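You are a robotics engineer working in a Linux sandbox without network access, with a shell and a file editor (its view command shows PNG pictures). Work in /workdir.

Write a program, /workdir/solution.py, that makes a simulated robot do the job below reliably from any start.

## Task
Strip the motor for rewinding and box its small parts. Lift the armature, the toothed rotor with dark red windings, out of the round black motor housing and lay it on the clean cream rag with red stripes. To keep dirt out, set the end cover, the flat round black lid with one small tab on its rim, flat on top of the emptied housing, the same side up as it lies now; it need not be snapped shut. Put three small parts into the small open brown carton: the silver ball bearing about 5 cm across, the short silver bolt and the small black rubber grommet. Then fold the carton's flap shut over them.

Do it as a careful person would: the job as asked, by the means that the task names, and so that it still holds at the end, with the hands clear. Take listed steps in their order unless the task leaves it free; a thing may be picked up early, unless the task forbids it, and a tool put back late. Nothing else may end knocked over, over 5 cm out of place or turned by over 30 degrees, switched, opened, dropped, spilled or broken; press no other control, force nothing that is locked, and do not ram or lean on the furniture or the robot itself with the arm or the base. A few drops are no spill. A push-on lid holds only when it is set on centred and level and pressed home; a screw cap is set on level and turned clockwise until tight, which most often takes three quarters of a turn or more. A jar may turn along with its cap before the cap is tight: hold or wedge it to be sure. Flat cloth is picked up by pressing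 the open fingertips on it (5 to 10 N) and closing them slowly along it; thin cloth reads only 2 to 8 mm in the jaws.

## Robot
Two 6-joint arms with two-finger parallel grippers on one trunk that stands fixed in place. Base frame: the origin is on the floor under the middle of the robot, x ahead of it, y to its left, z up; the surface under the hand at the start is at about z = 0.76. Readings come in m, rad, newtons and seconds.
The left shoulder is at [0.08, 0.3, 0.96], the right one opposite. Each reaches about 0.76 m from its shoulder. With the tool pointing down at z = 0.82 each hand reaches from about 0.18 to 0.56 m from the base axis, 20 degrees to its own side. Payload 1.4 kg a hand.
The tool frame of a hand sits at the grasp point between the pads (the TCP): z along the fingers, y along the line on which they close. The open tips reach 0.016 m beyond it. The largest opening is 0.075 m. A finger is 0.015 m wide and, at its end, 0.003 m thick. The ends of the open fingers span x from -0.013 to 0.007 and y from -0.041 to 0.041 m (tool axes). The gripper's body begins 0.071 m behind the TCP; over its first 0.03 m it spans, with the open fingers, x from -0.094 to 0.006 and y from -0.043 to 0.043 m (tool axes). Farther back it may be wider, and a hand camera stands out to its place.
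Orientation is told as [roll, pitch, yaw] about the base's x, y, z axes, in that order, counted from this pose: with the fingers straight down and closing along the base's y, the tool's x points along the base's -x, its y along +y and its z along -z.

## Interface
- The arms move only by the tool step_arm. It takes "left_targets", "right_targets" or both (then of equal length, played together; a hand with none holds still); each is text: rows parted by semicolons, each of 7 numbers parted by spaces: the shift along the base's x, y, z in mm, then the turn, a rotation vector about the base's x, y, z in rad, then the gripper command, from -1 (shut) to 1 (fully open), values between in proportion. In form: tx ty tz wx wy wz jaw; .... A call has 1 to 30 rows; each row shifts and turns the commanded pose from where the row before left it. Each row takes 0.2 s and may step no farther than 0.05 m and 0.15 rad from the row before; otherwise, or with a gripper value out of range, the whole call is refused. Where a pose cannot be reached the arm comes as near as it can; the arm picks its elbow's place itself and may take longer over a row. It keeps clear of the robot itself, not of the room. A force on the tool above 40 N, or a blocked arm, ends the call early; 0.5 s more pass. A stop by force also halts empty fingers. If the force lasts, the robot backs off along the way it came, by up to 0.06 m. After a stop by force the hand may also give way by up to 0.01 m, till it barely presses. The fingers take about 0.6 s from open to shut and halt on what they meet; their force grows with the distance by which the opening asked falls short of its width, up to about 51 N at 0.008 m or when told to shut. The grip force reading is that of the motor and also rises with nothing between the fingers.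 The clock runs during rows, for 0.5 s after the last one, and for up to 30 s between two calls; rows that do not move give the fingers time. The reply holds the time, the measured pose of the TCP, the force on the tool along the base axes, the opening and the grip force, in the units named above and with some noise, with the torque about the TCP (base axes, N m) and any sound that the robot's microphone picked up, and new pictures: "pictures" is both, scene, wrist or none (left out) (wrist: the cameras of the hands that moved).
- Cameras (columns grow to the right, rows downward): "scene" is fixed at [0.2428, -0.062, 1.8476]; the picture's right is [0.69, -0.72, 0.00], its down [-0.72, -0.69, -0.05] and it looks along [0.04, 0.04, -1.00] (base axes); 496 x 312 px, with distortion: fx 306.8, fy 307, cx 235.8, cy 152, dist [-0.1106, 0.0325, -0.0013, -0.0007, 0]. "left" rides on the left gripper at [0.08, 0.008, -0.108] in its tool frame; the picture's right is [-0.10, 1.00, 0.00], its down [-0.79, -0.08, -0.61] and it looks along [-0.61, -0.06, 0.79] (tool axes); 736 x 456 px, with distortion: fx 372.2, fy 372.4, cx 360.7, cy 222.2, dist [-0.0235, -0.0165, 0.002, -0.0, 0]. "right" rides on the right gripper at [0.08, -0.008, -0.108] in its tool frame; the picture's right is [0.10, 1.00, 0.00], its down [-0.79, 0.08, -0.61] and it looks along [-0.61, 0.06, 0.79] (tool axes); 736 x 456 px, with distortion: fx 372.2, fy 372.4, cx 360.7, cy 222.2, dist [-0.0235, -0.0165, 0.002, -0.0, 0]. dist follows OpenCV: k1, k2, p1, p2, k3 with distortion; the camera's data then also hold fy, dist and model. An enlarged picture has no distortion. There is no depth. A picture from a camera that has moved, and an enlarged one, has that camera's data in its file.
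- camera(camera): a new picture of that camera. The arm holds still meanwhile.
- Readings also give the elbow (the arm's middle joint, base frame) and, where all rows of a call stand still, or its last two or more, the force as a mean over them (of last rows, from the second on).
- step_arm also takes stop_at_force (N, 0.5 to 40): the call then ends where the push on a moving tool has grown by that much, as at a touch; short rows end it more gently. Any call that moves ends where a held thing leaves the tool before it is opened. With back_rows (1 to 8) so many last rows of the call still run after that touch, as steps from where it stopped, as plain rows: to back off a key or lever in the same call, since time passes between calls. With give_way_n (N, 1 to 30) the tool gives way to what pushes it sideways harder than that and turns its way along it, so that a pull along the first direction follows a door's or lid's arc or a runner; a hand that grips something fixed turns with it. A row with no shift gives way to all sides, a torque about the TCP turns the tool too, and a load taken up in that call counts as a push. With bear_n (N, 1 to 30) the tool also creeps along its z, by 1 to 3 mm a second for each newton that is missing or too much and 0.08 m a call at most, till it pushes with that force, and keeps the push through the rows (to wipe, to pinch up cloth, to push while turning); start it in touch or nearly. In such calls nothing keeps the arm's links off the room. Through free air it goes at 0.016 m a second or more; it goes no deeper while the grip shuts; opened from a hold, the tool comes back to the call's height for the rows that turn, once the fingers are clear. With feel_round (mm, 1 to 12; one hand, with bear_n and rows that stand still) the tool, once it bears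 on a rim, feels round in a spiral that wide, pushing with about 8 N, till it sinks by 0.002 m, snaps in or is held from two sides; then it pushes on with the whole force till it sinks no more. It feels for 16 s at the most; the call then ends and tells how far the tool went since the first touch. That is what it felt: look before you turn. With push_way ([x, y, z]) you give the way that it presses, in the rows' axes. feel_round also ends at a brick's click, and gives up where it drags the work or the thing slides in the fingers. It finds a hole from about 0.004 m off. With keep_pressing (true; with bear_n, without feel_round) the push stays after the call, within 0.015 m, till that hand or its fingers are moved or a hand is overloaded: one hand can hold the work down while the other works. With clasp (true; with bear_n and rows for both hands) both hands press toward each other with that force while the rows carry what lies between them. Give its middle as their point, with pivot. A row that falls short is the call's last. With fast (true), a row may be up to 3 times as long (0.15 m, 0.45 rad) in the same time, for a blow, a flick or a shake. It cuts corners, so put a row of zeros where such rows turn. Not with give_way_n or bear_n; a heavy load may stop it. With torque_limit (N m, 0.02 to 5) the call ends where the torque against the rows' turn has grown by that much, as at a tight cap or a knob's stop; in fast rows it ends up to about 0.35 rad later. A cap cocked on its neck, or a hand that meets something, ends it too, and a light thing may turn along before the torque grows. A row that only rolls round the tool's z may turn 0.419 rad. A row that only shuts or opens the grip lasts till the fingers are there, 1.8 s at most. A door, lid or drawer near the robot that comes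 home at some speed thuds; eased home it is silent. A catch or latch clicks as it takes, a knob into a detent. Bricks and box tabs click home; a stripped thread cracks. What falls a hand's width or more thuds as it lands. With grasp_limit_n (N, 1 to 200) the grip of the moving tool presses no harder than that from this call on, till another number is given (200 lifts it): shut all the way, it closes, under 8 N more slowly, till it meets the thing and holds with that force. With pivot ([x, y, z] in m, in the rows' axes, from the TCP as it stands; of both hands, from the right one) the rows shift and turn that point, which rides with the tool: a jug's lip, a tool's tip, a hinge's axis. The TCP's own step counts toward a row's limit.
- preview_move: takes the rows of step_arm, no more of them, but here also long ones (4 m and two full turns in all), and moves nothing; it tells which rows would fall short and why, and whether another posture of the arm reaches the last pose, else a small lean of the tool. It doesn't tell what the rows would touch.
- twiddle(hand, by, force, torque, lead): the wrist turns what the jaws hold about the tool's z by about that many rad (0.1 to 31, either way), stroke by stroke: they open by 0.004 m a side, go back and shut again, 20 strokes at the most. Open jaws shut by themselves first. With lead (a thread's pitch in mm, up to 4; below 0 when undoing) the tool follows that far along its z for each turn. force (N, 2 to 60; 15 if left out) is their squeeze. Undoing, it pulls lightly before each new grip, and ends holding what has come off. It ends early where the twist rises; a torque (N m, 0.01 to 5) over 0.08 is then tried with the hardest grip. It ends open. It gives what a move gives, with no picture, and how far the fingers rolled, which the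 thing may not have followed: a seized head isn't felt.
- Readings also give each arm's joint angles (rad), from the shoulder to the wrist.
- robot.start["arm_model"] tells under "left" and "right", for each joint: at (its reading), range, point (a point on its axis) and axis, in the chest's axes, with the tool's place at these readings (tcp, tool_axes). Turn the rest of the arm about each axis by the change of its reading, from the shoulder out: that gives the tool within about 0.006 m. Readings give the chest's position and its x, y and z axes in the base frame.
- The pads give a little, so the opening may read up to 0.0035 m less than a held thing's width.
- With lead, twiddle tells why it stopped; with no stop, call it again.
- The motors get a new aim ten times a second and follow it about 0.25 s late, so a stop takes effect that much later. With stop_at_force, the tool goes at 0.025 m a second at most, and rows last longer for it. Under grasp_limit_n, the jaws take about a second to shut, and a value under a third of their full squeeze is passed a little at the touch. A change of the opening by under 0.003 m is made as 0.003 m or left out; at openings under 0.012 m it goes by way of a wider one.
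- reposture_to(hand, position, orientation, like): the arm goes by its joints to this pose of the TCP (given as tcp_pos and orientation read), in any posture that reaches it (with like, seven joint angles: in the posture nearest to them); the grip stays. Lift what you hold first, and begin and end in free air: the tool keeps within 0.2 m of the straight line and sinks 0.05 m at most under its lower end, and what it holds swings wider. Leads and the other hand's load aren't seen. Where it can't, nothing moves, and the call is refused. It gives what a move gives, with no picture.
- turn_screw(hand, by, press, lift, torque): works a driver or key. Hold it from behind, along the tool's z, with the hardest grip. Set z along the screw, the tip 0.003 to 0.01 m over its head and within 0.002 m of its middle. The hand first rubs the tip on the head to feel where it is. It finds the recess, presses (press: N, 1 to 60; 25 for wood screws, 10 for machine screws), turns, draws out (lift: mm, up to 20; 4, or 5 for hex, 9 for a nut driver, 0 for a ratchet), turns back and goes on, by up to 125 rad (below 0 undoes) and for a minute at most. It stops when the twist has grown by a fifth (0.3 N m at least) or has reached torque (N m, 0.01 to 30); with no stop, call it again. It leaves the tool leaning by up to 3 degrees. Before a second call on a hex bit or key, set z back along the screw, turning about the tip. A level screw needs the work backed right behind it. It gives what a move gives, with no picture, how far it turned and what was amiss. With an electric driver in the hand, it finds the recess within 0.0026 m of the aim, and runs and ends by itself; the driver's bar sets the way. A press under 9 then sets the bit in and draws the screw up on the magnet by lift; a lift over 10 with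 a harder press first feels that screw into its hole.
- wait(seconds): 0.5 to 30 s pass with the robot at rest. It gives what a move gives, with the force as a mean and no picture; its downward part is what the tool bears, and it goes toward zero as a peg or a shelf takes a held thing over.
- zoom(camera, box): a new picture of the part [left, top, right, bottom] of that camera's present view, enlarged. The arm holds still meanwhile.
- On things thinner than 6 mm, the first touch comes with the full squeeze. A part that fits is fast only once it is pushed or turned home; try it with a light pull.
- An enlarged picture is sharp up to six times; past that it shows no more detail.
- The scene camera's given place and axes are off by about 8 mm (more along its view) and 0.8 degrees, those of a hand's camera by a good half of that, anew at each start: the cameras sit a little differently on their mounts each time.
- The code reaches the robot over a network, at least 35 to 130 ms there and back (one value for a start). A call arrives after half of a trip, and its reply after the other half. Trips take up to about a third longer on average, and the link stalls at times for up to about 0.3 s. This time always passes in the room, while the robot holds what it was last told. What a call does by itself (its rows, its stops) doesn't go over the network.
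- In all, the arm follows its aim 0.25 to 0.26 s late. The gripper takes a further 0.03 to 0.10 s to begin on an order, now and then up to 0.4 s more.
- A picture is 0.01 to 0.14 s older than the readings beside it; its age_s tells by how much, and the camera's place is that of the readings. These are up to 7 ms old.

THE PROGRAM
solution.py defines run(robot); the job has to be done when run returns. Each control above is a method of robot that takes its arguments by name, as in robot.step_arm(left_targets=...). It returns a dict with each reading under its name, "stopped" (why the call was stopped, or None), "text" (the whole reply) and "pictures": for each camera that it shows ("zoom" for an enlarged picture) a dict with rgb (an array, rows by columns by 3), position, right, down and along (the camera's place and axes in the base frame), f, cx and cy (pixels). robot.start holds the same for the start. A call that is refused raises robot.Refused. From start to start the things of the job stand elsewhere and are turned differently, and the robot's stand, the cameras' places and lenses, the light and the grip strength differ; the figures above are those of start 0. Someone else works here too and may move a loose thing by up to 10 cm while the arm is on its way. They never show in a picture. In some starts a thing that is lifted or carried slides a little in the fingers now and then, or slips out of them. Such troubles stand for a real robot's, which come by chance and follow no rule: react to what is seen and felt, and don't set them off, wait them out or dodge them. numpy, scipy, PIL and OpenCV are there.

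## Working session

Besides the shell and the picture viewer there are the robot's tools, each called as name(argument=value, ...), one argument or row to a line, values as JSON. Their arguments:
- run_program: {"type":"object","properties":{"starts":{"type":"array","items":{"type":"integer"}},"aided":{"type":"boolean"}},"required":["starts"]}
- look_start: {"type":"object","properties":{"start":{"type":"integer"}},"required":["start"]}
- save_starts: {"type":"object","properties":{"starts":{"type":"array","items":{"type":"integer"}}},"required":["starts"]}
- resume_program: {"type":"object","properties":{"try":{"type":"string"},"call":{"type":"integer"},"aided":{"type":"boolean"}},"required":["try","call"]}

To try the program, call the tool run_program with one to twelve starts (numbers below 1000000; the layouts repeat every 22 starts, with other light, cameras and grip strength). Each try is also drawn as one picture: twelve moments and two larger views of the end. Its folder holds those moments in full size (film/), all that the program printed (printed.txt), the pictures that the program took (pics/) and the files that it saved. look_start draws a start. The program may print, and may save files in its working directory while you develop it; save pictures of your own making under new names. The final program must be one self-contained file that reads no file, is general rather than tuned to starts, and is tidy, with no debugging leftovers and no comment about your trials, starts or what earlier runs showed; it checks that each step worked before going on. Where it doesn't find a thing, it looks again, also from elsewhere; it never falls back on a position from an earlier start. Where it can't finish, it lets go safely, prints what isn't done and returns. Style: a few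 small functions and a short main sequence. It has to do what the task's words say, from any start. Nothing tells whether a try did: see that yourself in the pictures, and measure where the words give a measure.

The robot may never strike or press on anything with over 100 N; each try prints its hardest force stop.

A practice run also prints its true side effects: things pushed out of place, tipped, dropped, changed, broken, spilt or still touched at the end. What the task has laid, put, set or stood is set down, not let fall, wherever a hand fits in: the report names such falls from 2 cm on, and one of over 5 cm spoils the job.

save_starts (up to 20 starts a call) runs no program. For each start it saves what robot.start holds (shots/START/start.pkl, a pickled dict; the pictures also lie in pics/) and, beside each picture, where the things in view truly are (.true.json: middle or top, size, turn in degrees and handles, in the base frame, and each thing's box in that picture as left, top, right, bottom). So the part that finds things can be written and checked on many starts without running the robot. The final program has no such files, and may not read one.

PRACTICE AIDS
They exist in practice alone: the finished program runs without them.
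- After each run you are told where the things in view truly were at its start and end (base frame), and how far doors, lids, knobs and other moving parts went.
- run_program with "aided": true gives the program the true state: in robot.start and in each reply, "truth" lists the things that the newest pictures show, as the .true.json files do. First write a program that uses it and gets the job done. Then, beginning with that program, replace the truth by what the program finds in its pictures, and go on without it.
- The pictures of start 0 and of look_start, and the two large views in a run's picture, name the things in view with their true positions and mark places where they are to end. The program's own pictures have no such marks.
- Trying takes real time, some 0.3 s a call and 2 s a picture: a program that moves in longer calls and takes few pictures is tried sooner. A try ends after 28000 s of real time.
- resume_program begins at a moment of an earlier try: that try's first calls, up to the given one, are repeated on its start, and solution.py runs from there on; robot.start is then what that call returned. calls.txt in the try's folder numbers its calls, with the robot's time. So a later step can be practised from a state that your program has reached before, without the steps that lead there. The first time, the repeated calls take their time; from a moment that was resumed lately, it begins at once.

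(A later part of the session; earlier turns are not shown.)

View /workdir/runs/033_start122/film.png

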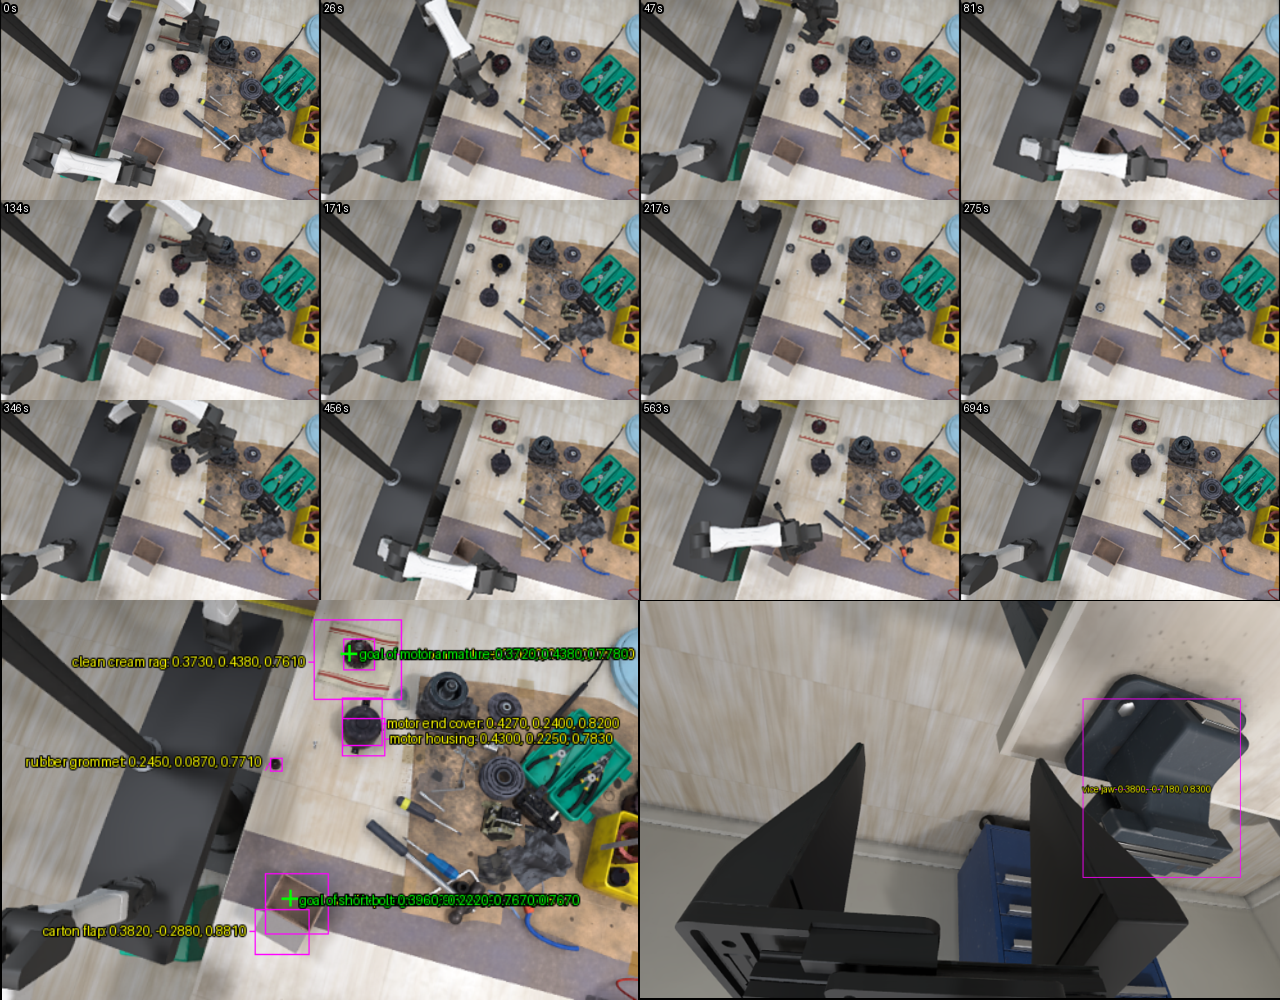

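```bash
cd /workdir && ls && wc -l src/*.py && cat dev/mk.sh && cat src/a_geometry.py src/b_calibration.py
```

```text
dev
pics
runs
shots
solution.py
src
start0
tmp
  236 src/a_geometry.py
  135 src/b_calibration.py
  242 src/c_arms.py
  270 src/d_finding.py
  162 src/e_planning.py
  411 src/f_job.py
 1456 total
#!/bin/bash
# mk.sh [resume checkpoint]   (CLEAN=1: no logging)
cd /workdir
if [ -n "$CLEAN" ]; then cat src/[a-z]_*.py > solution.py; else cat src/[a-z]_*.py dev/log.py > solution.py; fi
[ -n "$1" ] && echo "RESUME = '$1'" >> solution.py
python3 -c "import ast;ast.parse(open('solution.py').read())"
"""Strip the motor and box its small parts."""
import heapq
from collections import namedtuple
from contextlib import suppress
from itertools import product

import cv2
import numpy as np
from scipy.optimize import least_squares
from scipy.spatial import cKDTree
from scipy.spatial.transform import Rotation

TABLE = 0.76
UP = np.array([0.0, 0.0, 1.0])
SIDES = {"left": 1, "right": -1}


class Trouble(Exception):
    """A step did not work out."""


# ---------------------------------------------------------------- geometry

def turn(vector):
    return cv2.Rodrigues(np.asarray(vector, float))[0]


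def turn_between(a, b):
    return Rotation.from_matrix(b[:3, :3] @ a[:3, :3].T).as_rotvec()


def frame(rotation=np.eye(3), position=(0, 0, 0)):
    pose = np.eye(4)
    pose[:3, :3], pose[:3, 3] = rotation, position
    return pose


def apply(pose, points):
    return np.asarray(points) @ pose[:3, :3].T + pose[:3, 3]


def shifted(pose, shift):
    return frame(pose[:3, :3], pose[:3, 3] + shift)


def at_height(pose, z):
    return shifted(pose, UP * (z - pose[2, 3]))


def back(pose, distance):
    return shifted(pose, -distance * pose[:3, 2])


def between(a, b, share):
    return frame(turn(share * turn_between(a, b)) @ a[:3, :3], a[:3, 3] + share * (b[:3, 3] - a[:3, 3]))


def apart(a, b):
    """Distance between two poses; a turn counts as the arc of a finger's length."""
    return max(np.linalg.norm(a[:3, 3] - b[:3, 3]), np.linalg.norm(turn_between(a, b)) / 12)


def gap(a, b):
    """Level distance between two points."""
    return np.hypot(*(a - b)[:2])


def heading(angle):
    return np.array([np.cos(angle), np.sin(angle), 0.0])


def turns(step, span=360, about=0.0):
    return about + np.radians(np.arange(-span / 2, span / 2, step))


def attitude(yaw, tilt=0.0, bank=0.0):
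    """Fingers down, camera opposite to yaw; tilt swings the tips toward yaw, bank to its left."""
    return turn([0, 0, yaw]) @ turn([0, -tilt, 0]) @ turn([bank, 0, 0]) @ np.diag([-1.0, 1, -1])


# Joints: swivel, shoulder, elbow, wrist pitch, wrist yaw, roll.
UPPER, FORE, FORE_BEND, WRIST, OUTSET = 0.264, 0.2522, 0.2396, 0.074, 0.02
WRIST_TO_TCP = np.array([0.044, 0.0, 0.1665])
JOINT_LOW = np.array([-2.4, -1.3, 0.55, -1.4, -1.4, -1.98])
JOINT_HIGH = np.array([2.4, 1.95, 2.85, 1.43, 1.4, 1.98])


def arm_base(side):
    return np.array([0.06, 0.3 * SIDES[side], 0.96])


def tool_pose(side, joints):
    swivel, shoulder, elbow, pitch, yaw, roll = joints
    angles = np.array([shoulder, shoulder + elbow - FORE_BEND, shoulder + elbow + pitch])
    links = np.array([UPPER, FORE, WRIST])
    plane = turn([0, 0, swivel])
    wrist = arm_base(side) + plane @ [OUTSET + links @ np.sin(angles), 0, links @ np.cos(angles)]
    rotation = plane @ turn([0, angles[2], 0]) @ turn([-yaw, 0, 0]) @ turn([0, 0, roll])
    return frame(rotation, wrist + rotation @ WRIST_TO_TCP)


def joints_for(side, pose, margin=-np.inf):
    """Joint angles for a tool pose, or for a pose near it that keeps this margin to the joints' limits."""
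    low, high = JOINT_LOW + margin, JOINT_HIGH - margin
    wrist = pose[:3, 3] - pose[:3, :3] @ WRIST_TO_TCP - arm_base(side)
    swivel = np.arctan2(wrist[1], wrist[0])
    local = turn([0, 0, -swivel]) @ pose[:3, :3]
    total = np.arctan2(local[0, 2], local[2, 2]) % (2 * np.pi)
    out = np.hypot(*wrist[:2]) - OUTSET - WRIST * np.sin(total)
    rise = wrist[2] - WRIST * np.cos(total)
    bend = np.arccos(np.clip((out ** 2 + rise ** 2 - UPPER ** 2 - FORE ** 2) / (2 * UPPER * FORE), -1, 1))
    bend = np.clip(bend + FORE_BEND, low[2], high[2]) - FORE_BEND
    shoulder = np.arctan2(out, rise) - np.arctan2(FORE * np.sin(bend), UPPER + FORE * np.cos(bend))
    elbow = bend + FORE_BEND
    across = np.array([np.cos(total), 0, -np.sin(total)]) @ local
    return np.clip([swivel, shoulder, elbow, total - shoulder - elbow,
                    np.arcsin(np.clip(local[1, 2], -1, 1)), np.arctan2(-across[1], across[0])], low, high)


def in_reach(side, pose, margin=0.05):
    return tool_pose(side, joints_for(side, pose, margin))


def lattice(*spans, step=4):
    """Points that fill a box; spans and step are in millimetres."""
    axes = [np.linspace(low, high, round((high - low) / step) + 1) for low, high in spans]
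    return np.stack(np.meshgrid(*axes), -1).reshape(-1, 3) / 1000


def column(radius, low, high, x=0, step=4):
    points = lattice((-radius, radius), (-radius, radius), (low, high), step=step)
    return points[np.hypot(*points[:, :2].T) < (radius + step / 4) / 1000] + [x / 1000, 0, 0]


def finger_points(opening, side):
    """A finger is a fin that grows broader and thicker from its tip to the hand's body."""
    points = []
    for depth in np.arange(0, 75, 5):
        breadth, thickness = np.interp(depth, [0, 49, 58, 67], [11, 59, 72, 101]), np.interp(depth, [0, 30, 74], [3, 7, 25])
        y = side * (500 * opening + thickness)
        points.append(lattice((7 - breadth, 7), (y, y), (16 - depth, 16 - depth), step=6))
        points.append(lattice((7, 7), (side * 500 * opening,) * 2, (16 - depth, 16 - depth)))
    return np.concatenate(points)


def hand_points(opening):
    """Points of the fingers, body, wrist and camera, in the tool frame."""
    camera = apply(frame(turn([0, -0.66, 0]), [0.08, 0, -0.108]), lattice((-24, 24), (-32, 32), (-26, 0), step=13))
    return np.concatenate([finger_points(opening, -1), finger_points(opening, 1), camera,
                           lattice((-94, 6), (-43, 43), (-101, -71), step=15), column(35, -200, -110, -44, 18)])


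def gravity_levers(joints):
    """Rough share of its greatest gravity load that each joint bears."""
    _, shoulder, elbow, pitch, yaw, _ = joints
    total = shoulder + elbow + pitch
    hand = np.sin(total) * np.cos(yaw)
    fore = 0.75 * np.sin(shoulder + elbow - FORE_BEND) + 0.25 * hand
    return np.array([0, 0.6 * np.sin(shoulder) + 0.5 * fore, fore, hand, np.sin(yaw), 0])


# ---------------------------------------------------------------- pictures

class View:
    """A picture with the pose of its camera."""

    def __init__(self, picture):
        self.rgb = picture["rgb"]
        axes = np.column_stack([picture["right"], picture["down"], picture["along"]])
        self.given = frame(Rotation.from_matrix(axes).as_matrix(), picture["position"])
        self.pose = self.given
        self.lens = np.array([[picture["f"], 0, picture["cx"]],
                              [0, picture.get("fy", picture["f"]), picture["cy"]], [0, 0, 1]])
        self.dist = np.array(picture.get("dist", np.zeros(5)), float)
        self.free = np.ones(self.rgb.shape[:2], np.uint8)

    def project(self, points):
        local = (np.asarray(points) - self.pose[:3, 3]) @ self.pose[:3, :3]
        depth = np.maximum(local[..., 2], 1e-4)
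        x, y = local[..., 0] / depth, local[..., 1] / depth
        k1, k2, p1, p2, _ = self.dist
        r2 = np.minimum(x * x + y * y, 2.0)
        scale = 1 + k1 * r2 + k2 * r2 * r2
        u = x * scale + 2 * p1 * x * y * (r2 < 2) + p2 * (r2 + 2 * x * x) * (r2 < 2)
        v = y * scale + 2 * p2 * x * y * (r2 < 2) + p1 * (r2 + 2 * y * y) * (r2 < 2)
        return np.stack([u, v], -1) * np.diag(self.lens)[:2] + self.lens[:2, 2]

    def rays(self, pixels):
        """Unit rays in the camera's own axes."""
        flat = cv2.undistortPoints(np.asarray(pixels, float).reshape(-1, 1, 2), self.lens, self.dist)[:, 0]
        rays = np.column_stack([flat, np.ones(len(flat))])
        return rays / np.linalg.norm(rays, axis=1, keepdims=True)

    def sample(self, points):
        """Colours at a 2-D array of points, and each one's weight (0 where it is not in sight)."""
        u, v = np.moveaxis(self.project(points).clip(-9, 9999).astype(np.float32), -1, 0)
        rows, columns = self.free.shape
        inset = np.minimum(np.minimum(u, columns - 1 - u), np.minimum(v, rows - 1 - v)).clip(0)
        colours = cv2.remap(self.rgb.astype(np.float32), u, v, cv2.INTER_LINEAR)
        return colours, inset * cv2.remap(self.free, u, v, cv2.INTER_NEAREST)


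class Mosaic:
    """Enlarged parts of the scene camera's view, read like one picture."""

    def __init__(self, views, wood):
        self.views, self.pose, self.wood = views, views[0].pose, wood

    def sample(self, points):
        colours, weights = np.zeros(points.shape, np.float32), np.zeros(points.shape[:2], np.float32)
        for view in self.views:
            colour, weight = view.sample(points)
            colours += colour * weight[..., None]
            weights += weight
        return colours / np.maximum(weights, 1e-6)[..., None], weights


def grid(centre, half, z, step):
    """Level lattice of points; rows run along x and columns along y."""
    half = np.broadcast_to(half, 2)
    x, y = (centre[i] + step * np.arange(-round(half[i] / step), round(half[i] / step) + 1) for i in (0, 1))
    return np.stack(np.broadcast_arrays(x[:, None], y[None], z), -1)


def blur(image, sigma):
    return cv2.GaussianBlur(image.astype(np.float32), (0, 0), sigma)


def peak(scores):
    """Best score and its place, to a fraction of a cell (None at the border)."""
    i, j = np.unravel_index(scores.argmax(), scores.shape)
    if not (0 < i < scores.shape[0] - 1 and 0 < j < scores.shape[1] - 1):
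        return scores[i, j], None
    lines = scores[i - 1:i + 2, j], scores[i, j - 1:j + 2]
    return scores[i, j], np.array([i, j]) + [0.5 * (a - c) / min(a - 2 * b + c, -1e-9) for a, b, c in lines]


# ---------------------------------------------------------------- calibration

BENCH_MIDDLE, BENCH_HALF = np.array([0.5, 0.05, TABLE]), np.array([0.34, 0.62])
FINGERTIPS = np.array([[0.006, -0.039, 0.015], [0.006, 0.039, 0.015]])


class Calibration:
    """What is truly off in the scene camera's pose and in each arm's joints and camera mount."""

    SPREAD = np.concatenate([[0.01] * 3, [0.008] * 3] + 2 * [
        [0.008, 0.012, 0.012, 0.05, 0.03, 0.04], [0.015] * 6, [0.005] * 3, [0.004] * 3])

    def __init__(self, picture):
        self.values = np.zeros(len(self.SPREAD))
        self.whole, self.wood = View(picture), None

    def part(self, side):
        return self.values[6:24] if side == "left" else self.values[24:]

    def scene(self, given):
        return frame(turn(self.values[:3]) @ given[:3, :3], given[:3, 3] + self.values[3:6])

    def joint_error(self, side, joints):
        return self.part(side)[:6] + self.part(side)[6:12] * gravity_levers(joints)

    def tool(self, side, read):
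        joints = joints_for(side, read)
        return tool_pose(side, joints + self.joint_error(side, joints))

    def mount(self, side, read, given):
        """The hand camera's pose in the tool frame."""
        nominal, error = np.linalg.inv(read) @ given, self.part(side)[12:]
        return frame(turn(error[:3]) @ nominal[:3, :3], nominal[:3, 3] + error[3:])

    def place(self, view):
        view.pose = self.tool(view.side, view.read) @ self.mount(view.side, view.read, view.given)
        return view

    def misfit(self, scene, views):
        """Millimetres by which the hand cameras' sight lines miss the matched spots of the table."""
        eye, parts = self.scene(scene), []
        for view in views:
            rays = view.scene_rays @ eye[:3, :3].T
            spots = eye[:3, 3] + rays * (TABLE - eye[2, 3]) / rays[:, 2:]
            parts.append(sight_gap(apply(np.linalg.inv(self.place(view).pose), spots), view.own_rays))
        return np.concatenate(parts)

    def fit(self, scene, views, tips):
        def residuals(scaled):
            self.values = scaled * self.SPREAD
            misfit = self.misfit(scene, views)
            parts = [scaled, np.sign(misfit) * np.sqrt(np.sqrt(1 + (misfit / 0.8) ** 2) - 1)]
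            for side, (view, rays) in tips.items():
                mount = self.mount(side, view.read, view.given)
                parts.append(sight_gap(apply(np.linalg.inv(mount), FINGERTIPS), rays) / 0.2)
            return np.concatenate(parts)
        self.values = least_squares(residuals, self.values / self.SPREAD, max_nfev=40, ftol=1e-4).x * self.SPREAD
        return np.median(np.abs(self.misfit(scene, views)))


def sight_gap(points, rays):
    return 1000 * (points - rays * points[:, 2:] / rays[:, 2:])[:, :2].ravel()


def grain(colours, weights):
    """Fine texture, freed of shading and contrast."""
    gray = np.log(colours.mean(2) + 8)
    band = blur(gray, 1) - blur(gray, 4)
    return band / (np.sqrt(blur(band ** 2, 5)) + 0.008) * cv2.erode((weights > 0).astype(np.uint8), np.ones((7, 7)))


def match_table(view, mosaic, chart, reach):
    """Pair a few spots of a hand picture with the same spots on the scene camera's chart of the table."""
    points, bare, chart_grain = chart
    step = points[1, 0, 0] - points[0, 0, 0]
    half, search = 16, int(reach / step)
    colours, weights = view.sample(points)
    weights = weights * (np.linalg.norm(points - view.pose[:3, 3], axis=2) < 0.48)
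    texture, edge = grain(colours, weights), half + search
    seen = cv2.blur(((weights > 0) & (colours.mean(2) > 40)).astype(np.float32), (2 * half + 7,) * 2) > 0.93
    padded, own, found = np.pad(chart_grain, edge), [], []
    for i, j in np.argwhere((seen & bare)[half:-half:12, half:-half:12]) * 12 + half:
        scores = cv2.matchTemplate(padded[i:i + 2 * edge + 1, j:j + 2 * edge + 1],
                                   texture[i - half:i + half + 1, j - half:j + half + 1], cv2.TM_CCOEFF_NORMED)
        score, place = peak(scores)
        if place is not None and score > 0.3:
            own.append(points[i, j, :2] / step)
            found.append(own[-1] + place - search)
    if len(own) < 20:
        return False
    warp, agree = cv2.findHomography(np.array(own), np.array(found), cv2.RANSAC, 1.2)
    if warp is None or agree.sum() < max(20, 0.25 * len(own)):
        return False
    own = np.array(own, np.float32)[agree.ravel() > 0]
    own = cv2.kmeans(own, 8, None, (cv2.TERM_CRITERIA_MAX_ITER, 10, 0), 1, cv2.KMEANS_PP_CENTERS)[2]
    found = cv2.perspectiveTransform(own[None], warp)[0]
    view.own_rays, view.scene_rays = (apply(np.linalg.inv(pose), np.column_stack([spots * step, [TABLE] * 8]))
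                                      for pose, spots in ((view.pose, own), (mosaic.pose, found)))
    return True


def table_chart(mosaic, step, bare_only):
    """Points of the table, which of them to match, and their texture."""
    points = grid(BENCH_MIDDLE, BENCH_HALF, TABLE, step)
    colours, weights = mosaic.sample(points)
    tint = blur(colours, 0.002 / step) / mosaic.wood + 1e-3
    bare = (tint.min(2) > 0.4) & (tint[..., 0] / tint[..., 2] < 1.17)
    return points, (blur(bare, 0.008 / step) > 0.97) | (not bare_only), grain(colours, weights)


def wood_colour(source):
    colours, weights = source.sample(grid(BENCH_MIDDLE, BENCH_HALF, TABLE, 0.004))
    seen = colours[weights > 0] if weights.any() else np.full((1, 3), 200.0)
    low, high = np.percentile(seen.sum(1), [60, 90])
    return np.median(seen[(seen.sum(1) >= low) & (seen.sum(1) <= high)], 0)


def hand_outline(views):
    """The hand is what stays dark in all its camera's pictures."""
    bright = np.percentile([view.rgb.mean(2) for view in views], 85, axis=0)
    return bright, bright < 0.5 * np.median(bright[:bright.shape[0] // 3])


def fingertip_rays(view, bright):
    pixels = []
    for u, v in view.project(apply(view.read, FINGERTIPS)):
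        left, top = int(u) - 40, int(v) - 40
        window = cv2.resize(bright[top:top + 80, left:left + 80].astype(np.float32), None, fx=4, fy=4)
        dark = (window < np.percentile(window, [2, 60]).mean()).astype(np.uint8)
        _, labels, stats, _ = cv2.connectedComponentsWithStats(dark)
        rows, columns = np.nonzero(labels == 1 + stats[1:, cv2.CC_STAT_AREA].argmax())
        pixels.append((np.array([columns[rows < rows.min() + 12].mean() + 0.5, rows.min()]) / 4 - 0.5) + [left, top])
    return view.rays(pixels)
```

```bash
cd /workdir && cat src/c_arms.py src/e_planning.py
```

```text
# ---------------------------------------------------------------- arms

FULL_OPENING, CRUISE = 0.075, 0.945
FRICTION = np.array([0.003, 0.011, 0.005, 0.004, 0.003, 0.0035])
DEAD_BAND = 0.0012


def polar_pose(side, swivel, radius, z, yaw=0.0, tilt=0.0):
    """A pose by its bearing from the shoulder; angles are mirrored for the right arm."""
    swivel, yaw = swivel * SIDES[side], yaw * SIDES[side]
    return at_height(frame(attitude(swivel + yaw, tilt), arm_base(side) + radius * heading(swivel)), z)


def aloft(side, pose):
    """A pose above this one, from which the arm can swing over everything."""
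    return in_reach(side, at_height(pose, max(pose[2, 3], CRUISE)))


def steps_for(a, b, step, angle):
    """Shares of the way from a to b, eased at both ends."""
    count = max(np.linalg.norm(b[:3, 3] - a[:3, 3]) / step, np.linalg.norm(turn_between(a, b)) / angle, 1e-3)
    shares = np.linspace(0, 1, int(np.ceil(1.25 * count)) + 1)[1:]
    return shares - 0.25 * np.sin(2 * np.pi * shares) / (2 * np.pi)


def swing_path(side, start, goal, shares):
    """A move by the joints, but no lower than the straight way."""
    a, b = joints_for(side, start), joints_for(side, goal)
    poses = [tool_pose(side, a + share * (b - a)) for share in shares]
    return [at_height(pose, max(pose[2, 3], start[2, 3] + share * (goal[2, 3] - start[2, 3])))
            for pose, share in zip(poses, shares)]


class Arm:
    """One arm, moved by its true (calibrated) pose."""

    def __init__(self, robot, side, calibration):
        self.robot, self.side, self.calibration = robot, side, calibration
        self.reply, self.width, self.load = robot.start, FULL_OPENING, None
        self.take_stock()

    def take_stock(self):
        self.aim, self.goal = self.read(), self.pose()
        self.trim, self.way = np.zeros(6), np.zeros(6)

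    def reading(self, name):
        return self.reply[f"{self.side}_{name}"]

    def read(self):
        rotation = Rotation.from_euler("xyz", self.reading("orientation")).as_matrix() @ attitude(0)
        return frame(rotation, self.reading("tcp_pos"))

    def pose(self):
        return self.calibration.tool(self.side, self.read())

    def aim_for(self, joints):
        """What to command for true joint angles: ahead by the friction, the way each joint is going."""
        read = joints - self.calibration.joint_error(self.side, joints)
        read = joints - self.calibration.joint_error(self.side, read)
        return tool_pose(self.side, read + self.trim + self.way * FRICTION)

    def rows(self, aims, longest=0.049, widest=0.149):
        rows, jaw = [], np.clip(2 * self.width / FULL_OPENING - 1, -1, 1)
        for a, b in zip([self.aim, *aims], aims):
            shift, rotation = b[:3, 3] - a[:3, 3], turn_between(a, b)
            count = int(max(np.linalg.norm(shift) / longest, np.linalg.norm(rotation) / widest)) + 1
            rows += [" ".join(f"{number:.5f}" for number in [*shift * 1000 / count, *rotation / count, jaw])] * count
        return rows

    def play(self, aims, **options):
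        rows, self.aim = self.rows(aims), aims[-1]
        for first in range(0, len(rows), 30):
            self.reply = self.robot.step_arm(**{f"{self.side}_targets": ";".join(rows[first:first + 30])}, **options)
            if self.reply["stopped"] or "out of reach" in self.reply["text"]:
                self.take_stock()
                raise Trouble(f"the {self.side} arm stopped: {self.reply['stopped'] or 'out of reach'}")

    def can_follow(self, poses):
        """Ask the robot whether the arm gets there, and on along these poses, clear of the robot's body."""
        path = swing_path(self.side, self.goal, poses[0], [0.25, 0.5, 0.75]) + poses
        rows = self.rows([self.aim_for(joints_for(self.side, pose, 0)) for pose in path], 1, 2)
        return "fall short" not in self.robot.preview_move(**{f"{self.side}_targets": ";".join(rows)})["text"]

    def follow(self, poses):
        joints, aims = joints_for(self.side, self.pose()), []
        for pose in poses:
            wanted = joints_for(self.side, pose, 0)
            moves = np.abs(wanted - joints) > DEAD_BAND
            self.way, joints = np.where(moves, np.sign(wanted - joints), self.way), np.where(moves, wanted, joints)
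            aims.append(self.aim_for(wanted))
        self.goal = in_reach(self.side, poses[-1], 0)
        self.play(aims)

    def line(self, goal, step=0.015):
        self.follow([between(self.goal, goal, share) for share in steps_for(self.goal, goal, step, 5 * step)])

    def swing(self, goal):
        self.follow(swing_path(self.side, self.goal, goal, steps_for(self.goal, goal, 0.035, 0.12)))

    def learn(self):
        """Take the present miss, in free air, into the trim; a small overshoot needs none."""
        error = joints_for(self.side, self.goal) - joints_for(self.side, self.pose())
        short = 0.75 * error * (np.abs(error) > DEAD_BAND)
        beyond = error - np.clip(error, -0.005, 0.005)
        self.trim = np.clip(self.trim + np.where(error * self.way >= 0, short, beyond), -0.1, 0.1)

    def miss(self):
        return apart(self.pose(), self.goal)

    def settle(self, tolerance=0.002):
        for _ in range(4):
            if self.miss() > tolerance:
                self.learn()
                self.follow([self.goal])

    def ease(self, goal, short=0.015):
        """Come to rest just short of the goal, learn the miss there, and creep the rest."""
        distance = np.linalg.norm(goal[:3, 3] - self.goal[:3, 3])
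        if distance > short + 0.004:
            self.line(between(goal, self.goal, short / distance), 0.012)
            self.settle()
        self.learn()
        self.line(goal, 0.004)

    def press_down(self):
        """Sink until something holds the hand up, and then stop pressing."""
        for _ in range(5):
            self.line(shifted(self.goal, -0.005 * UP), 0.003)
            if self.pose()[2, 3] - self.goal[2, 3] > 0.005:
                self.trim = np.zeros(6)
                return self.follow([self.pose()])
        raise Trouble(f"the {self.side} hand met nothing beneath it")

    def touch_down(self, goal):
        self.ease(goal)
        self.press_down()

    def jaws(self, width, **options):
        self.width = width
        self.play([self.aim] * 3, **options)
        return self.reading("opening")

    def let_go(self, width):
        self.load = None
        self.jaws(width)
        self.trim = np.zeros(6)

    def look(self):
        """A picture of the hand's camera, less what the fingers and their load hide."""
        self.play([self.aim], pictures="wrist")
        view = View(self.reply["pictures"][self.side])
        view.side, view.read = self.side, self.read()
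        self.calibration.place(view)
        hiding = [finger_points(self.reading("opening"), side) for side in (-1, 1)]
        for points in hiding + ([self.load.points] if self.load else []):
            outline = cv2.convexHull(view.project(apply(self.pose(), points)).astype(np.int32))
            cv2.fillConvexPoly(view.free, outline, 0)
        view.free = cv2.erode(view.free, np.ones((9, 9)))
        view.wood = wood_colour(view)
        return view

    def withdraw(self):
        """Back out along the fingers, then rise."""
        if self.goal[2, 3] < CRUISE - 0.01:
            self.line(back(self.goal, 0.07))
            self.line(aloft(self.side, self.goal))

    def park(self):
        """Wait out of the scene camera's way."""
        pose = polar_pose(self.side, 1.4, 0.3, 0.98, tilt=0.15)
        for _ in range(3):
            if apart(self.goal, pose) > 0.01:
                with suppress(Trouble):
                    self.withdraw()
                with suppress(Trouble):
                    self.swing(pose if self.goal[2, 3] > CRUISE - 0.04 else aloft(self.side, self.goal))


def survey(robot, calibration, middle=BENCH_MIDDLE, half=BENCH_HALF, magnify=4):
    """Enlarged scene pictures that cover a stretch of the table."""
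    whole = calibration.whole
    whole.pose = calibration.scene(whole.given)
    size = np.array(whole.free.shape[::-1])
    pixels = np.concatenate([whole.project(grid(middle, half, z, 0.01)).reshape(-1, 2) for z in (TABLE, TABLE + 0.1)])
    pixels = pixels[((pixels > 0) & (pixels < size)).all(1)]
    if not len(pixels):
        return Mosaic([whole], calibration.wood)
    tile, low, high = size // magnify, pixels.min(0), pixels.max(0)
    counts = np.ceil((high - low - tile) / (0.85 * tile)).clip(0).astype(int) + 1
    lefts, tops = (np.linspace(low[i], high[i] - tile[i], counts[i]) if counts[i] > 1
                   else [(low[i] + high[i] - tile[i]) / 2] for i in (0, 1))
    views = []
    for corner in (np.clip([left, top], 0, size - tile).astype(int) for left in lefts for top in tops):
        if ((pixels > corner + 0.05 * tile) & (pixels < corner + 0.95 * tile)).all(1).any():
            view = View(robot.zoom(camera="scene", box=[*map(int, corner), *map(int, corner + tile)])["pictures"]["zoom"])
            view.pose = whole.pose
            views.append(view)
    return Mosaic(views or [whole], calibration.wood)


SIGHTINGS = [(0.3, 0.30, 0.0, 0.0), (0.0, 0.40, -1.2, 0.1), (-0.7, 0.38, -1.2, 0.1), (-0.8, 0.32, 0.2, 0.3),
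             (-0.6, 0.50, 0.0, 0.4), (-0.3, 0.27, 0.0, 0.0), (-0.4, 0.36, 1.3, 0.2), (-0.2, 0.42, 0.9, 0.1),
             (-0.05, 0.30, -0.5, 0.35)]


def look_around(arm):
    """Pictures of the table from all round the arm's reach."""
    views, arm.width = [], FULL_OPENING
    for swivel, radius, yaw, tilt in SIGHTINGS:
        arm.swing(polar_pose(arm.side, swivel, radius, 0.95, yaw, tilt))
        views.append(arm.look())
    arm.park()
    return views


def calibrate(robot, arms, calibration):
    """Let each hand camera see the table from several poses and match that to the scene camera's view."""
    for arm in arms:
        arm.park()
    mosaic, views, tips = survey(robot, calibration), [], {}
    calibration.wood = mosaic.wood = wood_colour(mosaic)
    for arm in arms:
        own = look_around(arm)
        bright, outline = hand_outline(own)
        tips[arm.side] = own[0], fingertip_rays(own[0], bright)
        for view in own:
            view.free = 1 - cv2.dilate(outline.astype(np.uint8), np.ones((5, 5)))
        views += own
    for step, reach, bare_only in ((0.002, 0.07, False), (0.001, 0.006, True)):
        chart = table_chart(mosaic, step, bare_only)
        matched = [view for view in views if match_table(view, mosaic, chart, reach)]
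        if min(sum(view.side == side for view in matched) for side in SIDES) < 4:
            raise Trouble("the hand cameras' pictures could not be matched to the table")
        calibration.fit(calibration.whole.given, matched, tips)
        for view in mosaic.views:
            view.pose = mosaic.pose = calibration.scene(calibration.whole.given)
        for view in views:
            calibration.place(view)
    for arm in arms:
        arm.goal = calibration.tool(arm.side, arm.aim)
    return mosaic, views

# ---------------------------------------------------------------- the things and how to hold them

def pinch(rotation, place, opening, height):
    """Tool pose with the pads round this place and the fingertips' lowest corner at this height over it."""
    corners = [[x, y * opening / 2, 0.016] for x in (-0.004, 0.007) for y in (-1, 1)]
    pose = frame(rotation, place - 0.011 * rotation[:, 2])
    return shifted(pose, UP * (place[2] + height - apply(pose, corners)[:, 2].min()))


def armature_grasps(thing, opening):
    """By the commutator."""
    return [(tilt, pinch(attitude(yaw, tilt), thing.place, opening, 0.045)) for yaw, tilt in product(turns(20), (0, 0.15, 0.3))]


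def cover_grasps(thing, opening):
    """By the tab, with the fingers' straight edges or their fins toward the cover."""
    ways = [(0, tilt, max(0.063, 0.056 + 0.02 * np.tan(tilt))) for tilt in (0, 0.2, 0.35, 0.5, 0.6)]
    ways += [(np.pi, tilt, max(0.064, 0.073 - 0.02 * tilt)) for tilt in (0.3, 0.45, 0.6)]
    return [(tilt ** 2, pinch(attitude(thing.yaw + flip, tilt), thing.place + radius * heading(thing.yaw), opening, 0.004))
            for flip, tilt, radius in ways]


def bearing_grasps(thing, opening):
    """By the wall, with one finger in the bore."""
    rotations = [(tilt, attitude(yaw, tilt)) for yaw, tilt in product(turns(20), (0, 0.2, 0.4, 0.55))]
    return [(tilt ** 2, pinch(rotation, thing.place + side * 0.019 * rotation[:, 1], opening, 0.004))
            for (tilt, rotation), side in product(rotations, (-1, 1))]


def bolt_grasps(thing, opening):
    """Across the head and the top of the shank."""
    head = thing.place - 0.002 * heading(thing.yaw)
    ways = product((0, np.pi), (0, -0.25, 0.25), (-0.2, 0, 0.2, 0.35, 0.5), (0, -0.2, 0.2))
    return [(2 * (tilt ** 2 + abs(skew) + abs(bank)), pinch(attitude(thing.yaw + flip + skew, tilt, bank), head, opening, 0.001))
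            for flip, skew, tilt, bank in ways]


def grommet_grasps(thing, opening):
    return [(tilt ** 2, pinch(attitude(yaw, tilt), thing.place, opening, 0.009))
            for yaw, tilt in product(turns(20), (0, 0.2, 0.4, 0.55))]


def hollow(solid, inside):
    return solid[~inside(*abs(solid.T[:2])) | (solid[:, 2] == 0)]


CARTON_BODY = hollow(lattice((-55, 55), (-42.5, 42.5), (0, 115)), lambda u, v: (u < 0.054) & (v < 0.041))
OPEN_FLAP = apply(frame(turn([OPEN_FOLD, 0, 0]), [0, 0.0425, CARTON_HEIGHT]), lattice((-50, 50), (0, 49), (0, 0)))

Kind = namedtuple("Kind", "find least shape grasps opening held force", defaults=[None] * 4)
KINDS = {
    "carton": Kind(find_carton, 0.4, np.concatenate([CARTON_BODY, OPEN_FLAP])),
    "rag": Kind(find_rag, 0.35, column(1, 0, 0)),
    "armature": Kind(find_armature, 0.3, np.concatenate([column(40, 0, 45), column(14, 45, 70)]),
                     armature_grasps, 0.05, (0.022, 0.034), 200),
    "cover": Kind(find_cover, 0.5, np.concatenate([column(47, 0, 29), lattice((47, 72), (-10, 10), (0, 16))]),
                  cover_grasps, 0.036, (0.015, 0.024), 200),
    "housing": Kind(find_housing, 0.55, hollow(column(48, 0, 46), lambda u, v: np.hypot(u, v) < 0.043)),
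    "bearing": Kind(find_bearing, 0.68, column(26, 0, 15), bearing_grasps, 0.03, (0.012, 0.023), 200),
    "grommet": Kind(find_grommet, 0.6, column(13, 0, 22), grommet_grasps, 0.044, (0.012, 0.034), 20),
    "bolt": Kind(find_bolt, 0.5, lattice((-10, 10), (-5, 5), (0, 10)), bolt_grasps, 0.028, (0.004, 0.014), 200),
}


def pose_of(thing):
    return frame(turn(UP * thing.yaw), thing.place)


def points_of(name, thing):
    return apply(pose_of(thing), KINDS[name].shape)


# ---------------------------------------------------------------- planning

Way = namedtuple("Way", "cost side poses detail", defaults=[None])
NO_WAY = Way(np.inf, None, [])


def strain(side, poses):
    """Grows as the joints come near their limits, the arm near the trunk, or the elbow near to straight."""
    joints = np.array([joints_for(side, pose) for pose in poses])
    inward = np.max(-SIDES[side] * joints[:, 0])
    margins = np.append(np.minimum(joints - JOINT_LOW, JOINT_HIGH - joints).min(0), 1.32 - inward)
    stretch = 2 * max(1.05 - joints[:, 2].min(), 0) ** 2
    return np.inf if margins.min() < 0.02 else np.sum(np.clip(1 - margins / 0.3, 0, 1) ** 2) + stretch


def clearance(room, points):
    return min(room.query(points, distance_upper_bound=0.03)[0].min(), 0.03)


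def crowding(room, points, poses):
    """Grows as the hand comes near to things; more than a brush is ruled out."""
    gaps = np.array([room.query(apply(pose, points), distance_upper_bound=0.022)[0] for pose in poses])
    return np.inf if (gaps < 0.0045).sum() > 5 else np.sum(np.clip((0.022 - gaps.min(1)) / 0.015, 0, None) ** 3)


def lead_in(side, pose):
    """From aloft down to a pose, the last of it along the fingers."""
    hover = in_reach(side, back(pose, 0.07))
    top = aloft(side, hover)
    return [top, between(top, hover, 0.5), hover, in_reach(side, back(pose, 0.045)), in_reach(side, back(pose, 0.02))]


def carry_path(grasp, start, target, spin, rise, slant, shares):
    """Poses that lift a held thing, take it level to the target while spinning it, and lower it."""
    held, lifted = frame(position=-start) @ grasp, start - slant * rise * grasp[:3, 2]
    top = max(start[2] + rise, target[2] + 0.02)
    level = [frame(turn(UP * share * spin), np.append((lifted + share * (target - lifted))[:2], top)) @ held for share in shares]
    return [grasp, *level, frame(turn(UP * spin), target) @ held]


def rise_over(room, name, thing, target):
    """The least lift that takes a thing over all that lies on its way."""
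    points = points_of(name, thing)[::5]
    way = [np.append((target - thing.place)[:2], 0) * share for share in np.linspace(0, 1, 12)]
    return next((rise for rise in np.arange(0.025, 0.16, 0.005)
                 if min(clearance(room, points + shift + UP * rise) for shift in way) > 0.02), 0.16)


MOUTH = np.array([0.052, 0.0395])


def way_into(carton, rotation, hand, load):
    """Poses that lower hand and load into the carton, in the middle of its mouth, as deep as there is room."""
    own = turn(-UP * carton.yaw) @ rotation
    points, lowest = np.concatenate([hand, load]) @ own.T, (load @ own.T)[:, 2].min()
    poses, fall = [], np.inf
    for depth in np.arange(0.01, 0.095, 0.005):
        z = CARTON_HEIGHT - depth - lowest
        inside = points[points[:, 2] + z < CARTON_HEIGHT + 0.005, :2]
        low, high = inside.min(0), inside.max(0)
        if (MOUTH - (high - low) / 2).min() < 0.006:
            break
        poses.append(frame(rotation, apply(pose_of(carton), [*-(low + high) / 2, z])))
        fall = CARTON_HEIGHT - depth
    return fall, [shifted(pose, UP * 0.035) for pose in poses[:1]] + poses


def ways_into(carton, hand, load):
    for flip, skew, tilt, bank in product((0, np.pi), (0, -0.15, 0.15), (0, 0.1, 0.2, 0.3, 0.4, 0.5), (0, -0.1, 0.1, -0.2, 0.2)):
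        fall, poses = way_into(carton, attitude(carton.yaw + flip + skew, tilt, bank), hand, load)
        if poses:
            yield Way(20 * max(fall, 0.035) + 0.5 * (abs(skew) + abs(bank)), "right", poses[:1] + poses[:0:-3][::-1])


def flap_path(carton, rotation, along, angles):
    """The shut fingertips go in under the flap, deep enough to pass its edge, and then round its hinge."""
    hinge, slope = np.array([along, 0.0425, CARTON_HEIGHT]), np.arccos(-rotation[2, 2])
    spots = [[0, 0.034, 0.008 - (0.029 + 0.021 * np.cos(slope)) / np.sin(slope)]]
    spots += [0.036 * np.array([0, np.cos(angle), np.sin(angle)]) for angle in angles]
    return [frame(rotation, apply(pose_of(carton), hinge + spot) - 0.016 * rotation[:, 2]) for spot in spots]


def ways_round_flap(carton):
    bearings = turns(22.5, 202.5, np.radians(11.25))
    for side, bearing, slope, roll in product(SIDES, bearings, (0.55, 0.7, 0.85, 1.0), turns(30)):
        rotation = attitude(carton.yaw - np.pi / 2 + bearing, slope) @ turn(UP * roll)
        along = -0.03 * np.sin(bearing) ** 3
        poses = flap_path(carton, rotation, along, np.radians([0, 45, 90, 135, 172]))
        yield Way(0.3 * abs(bearing) + 2 * (1 - slope) ** 2, side, poses, along)
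```

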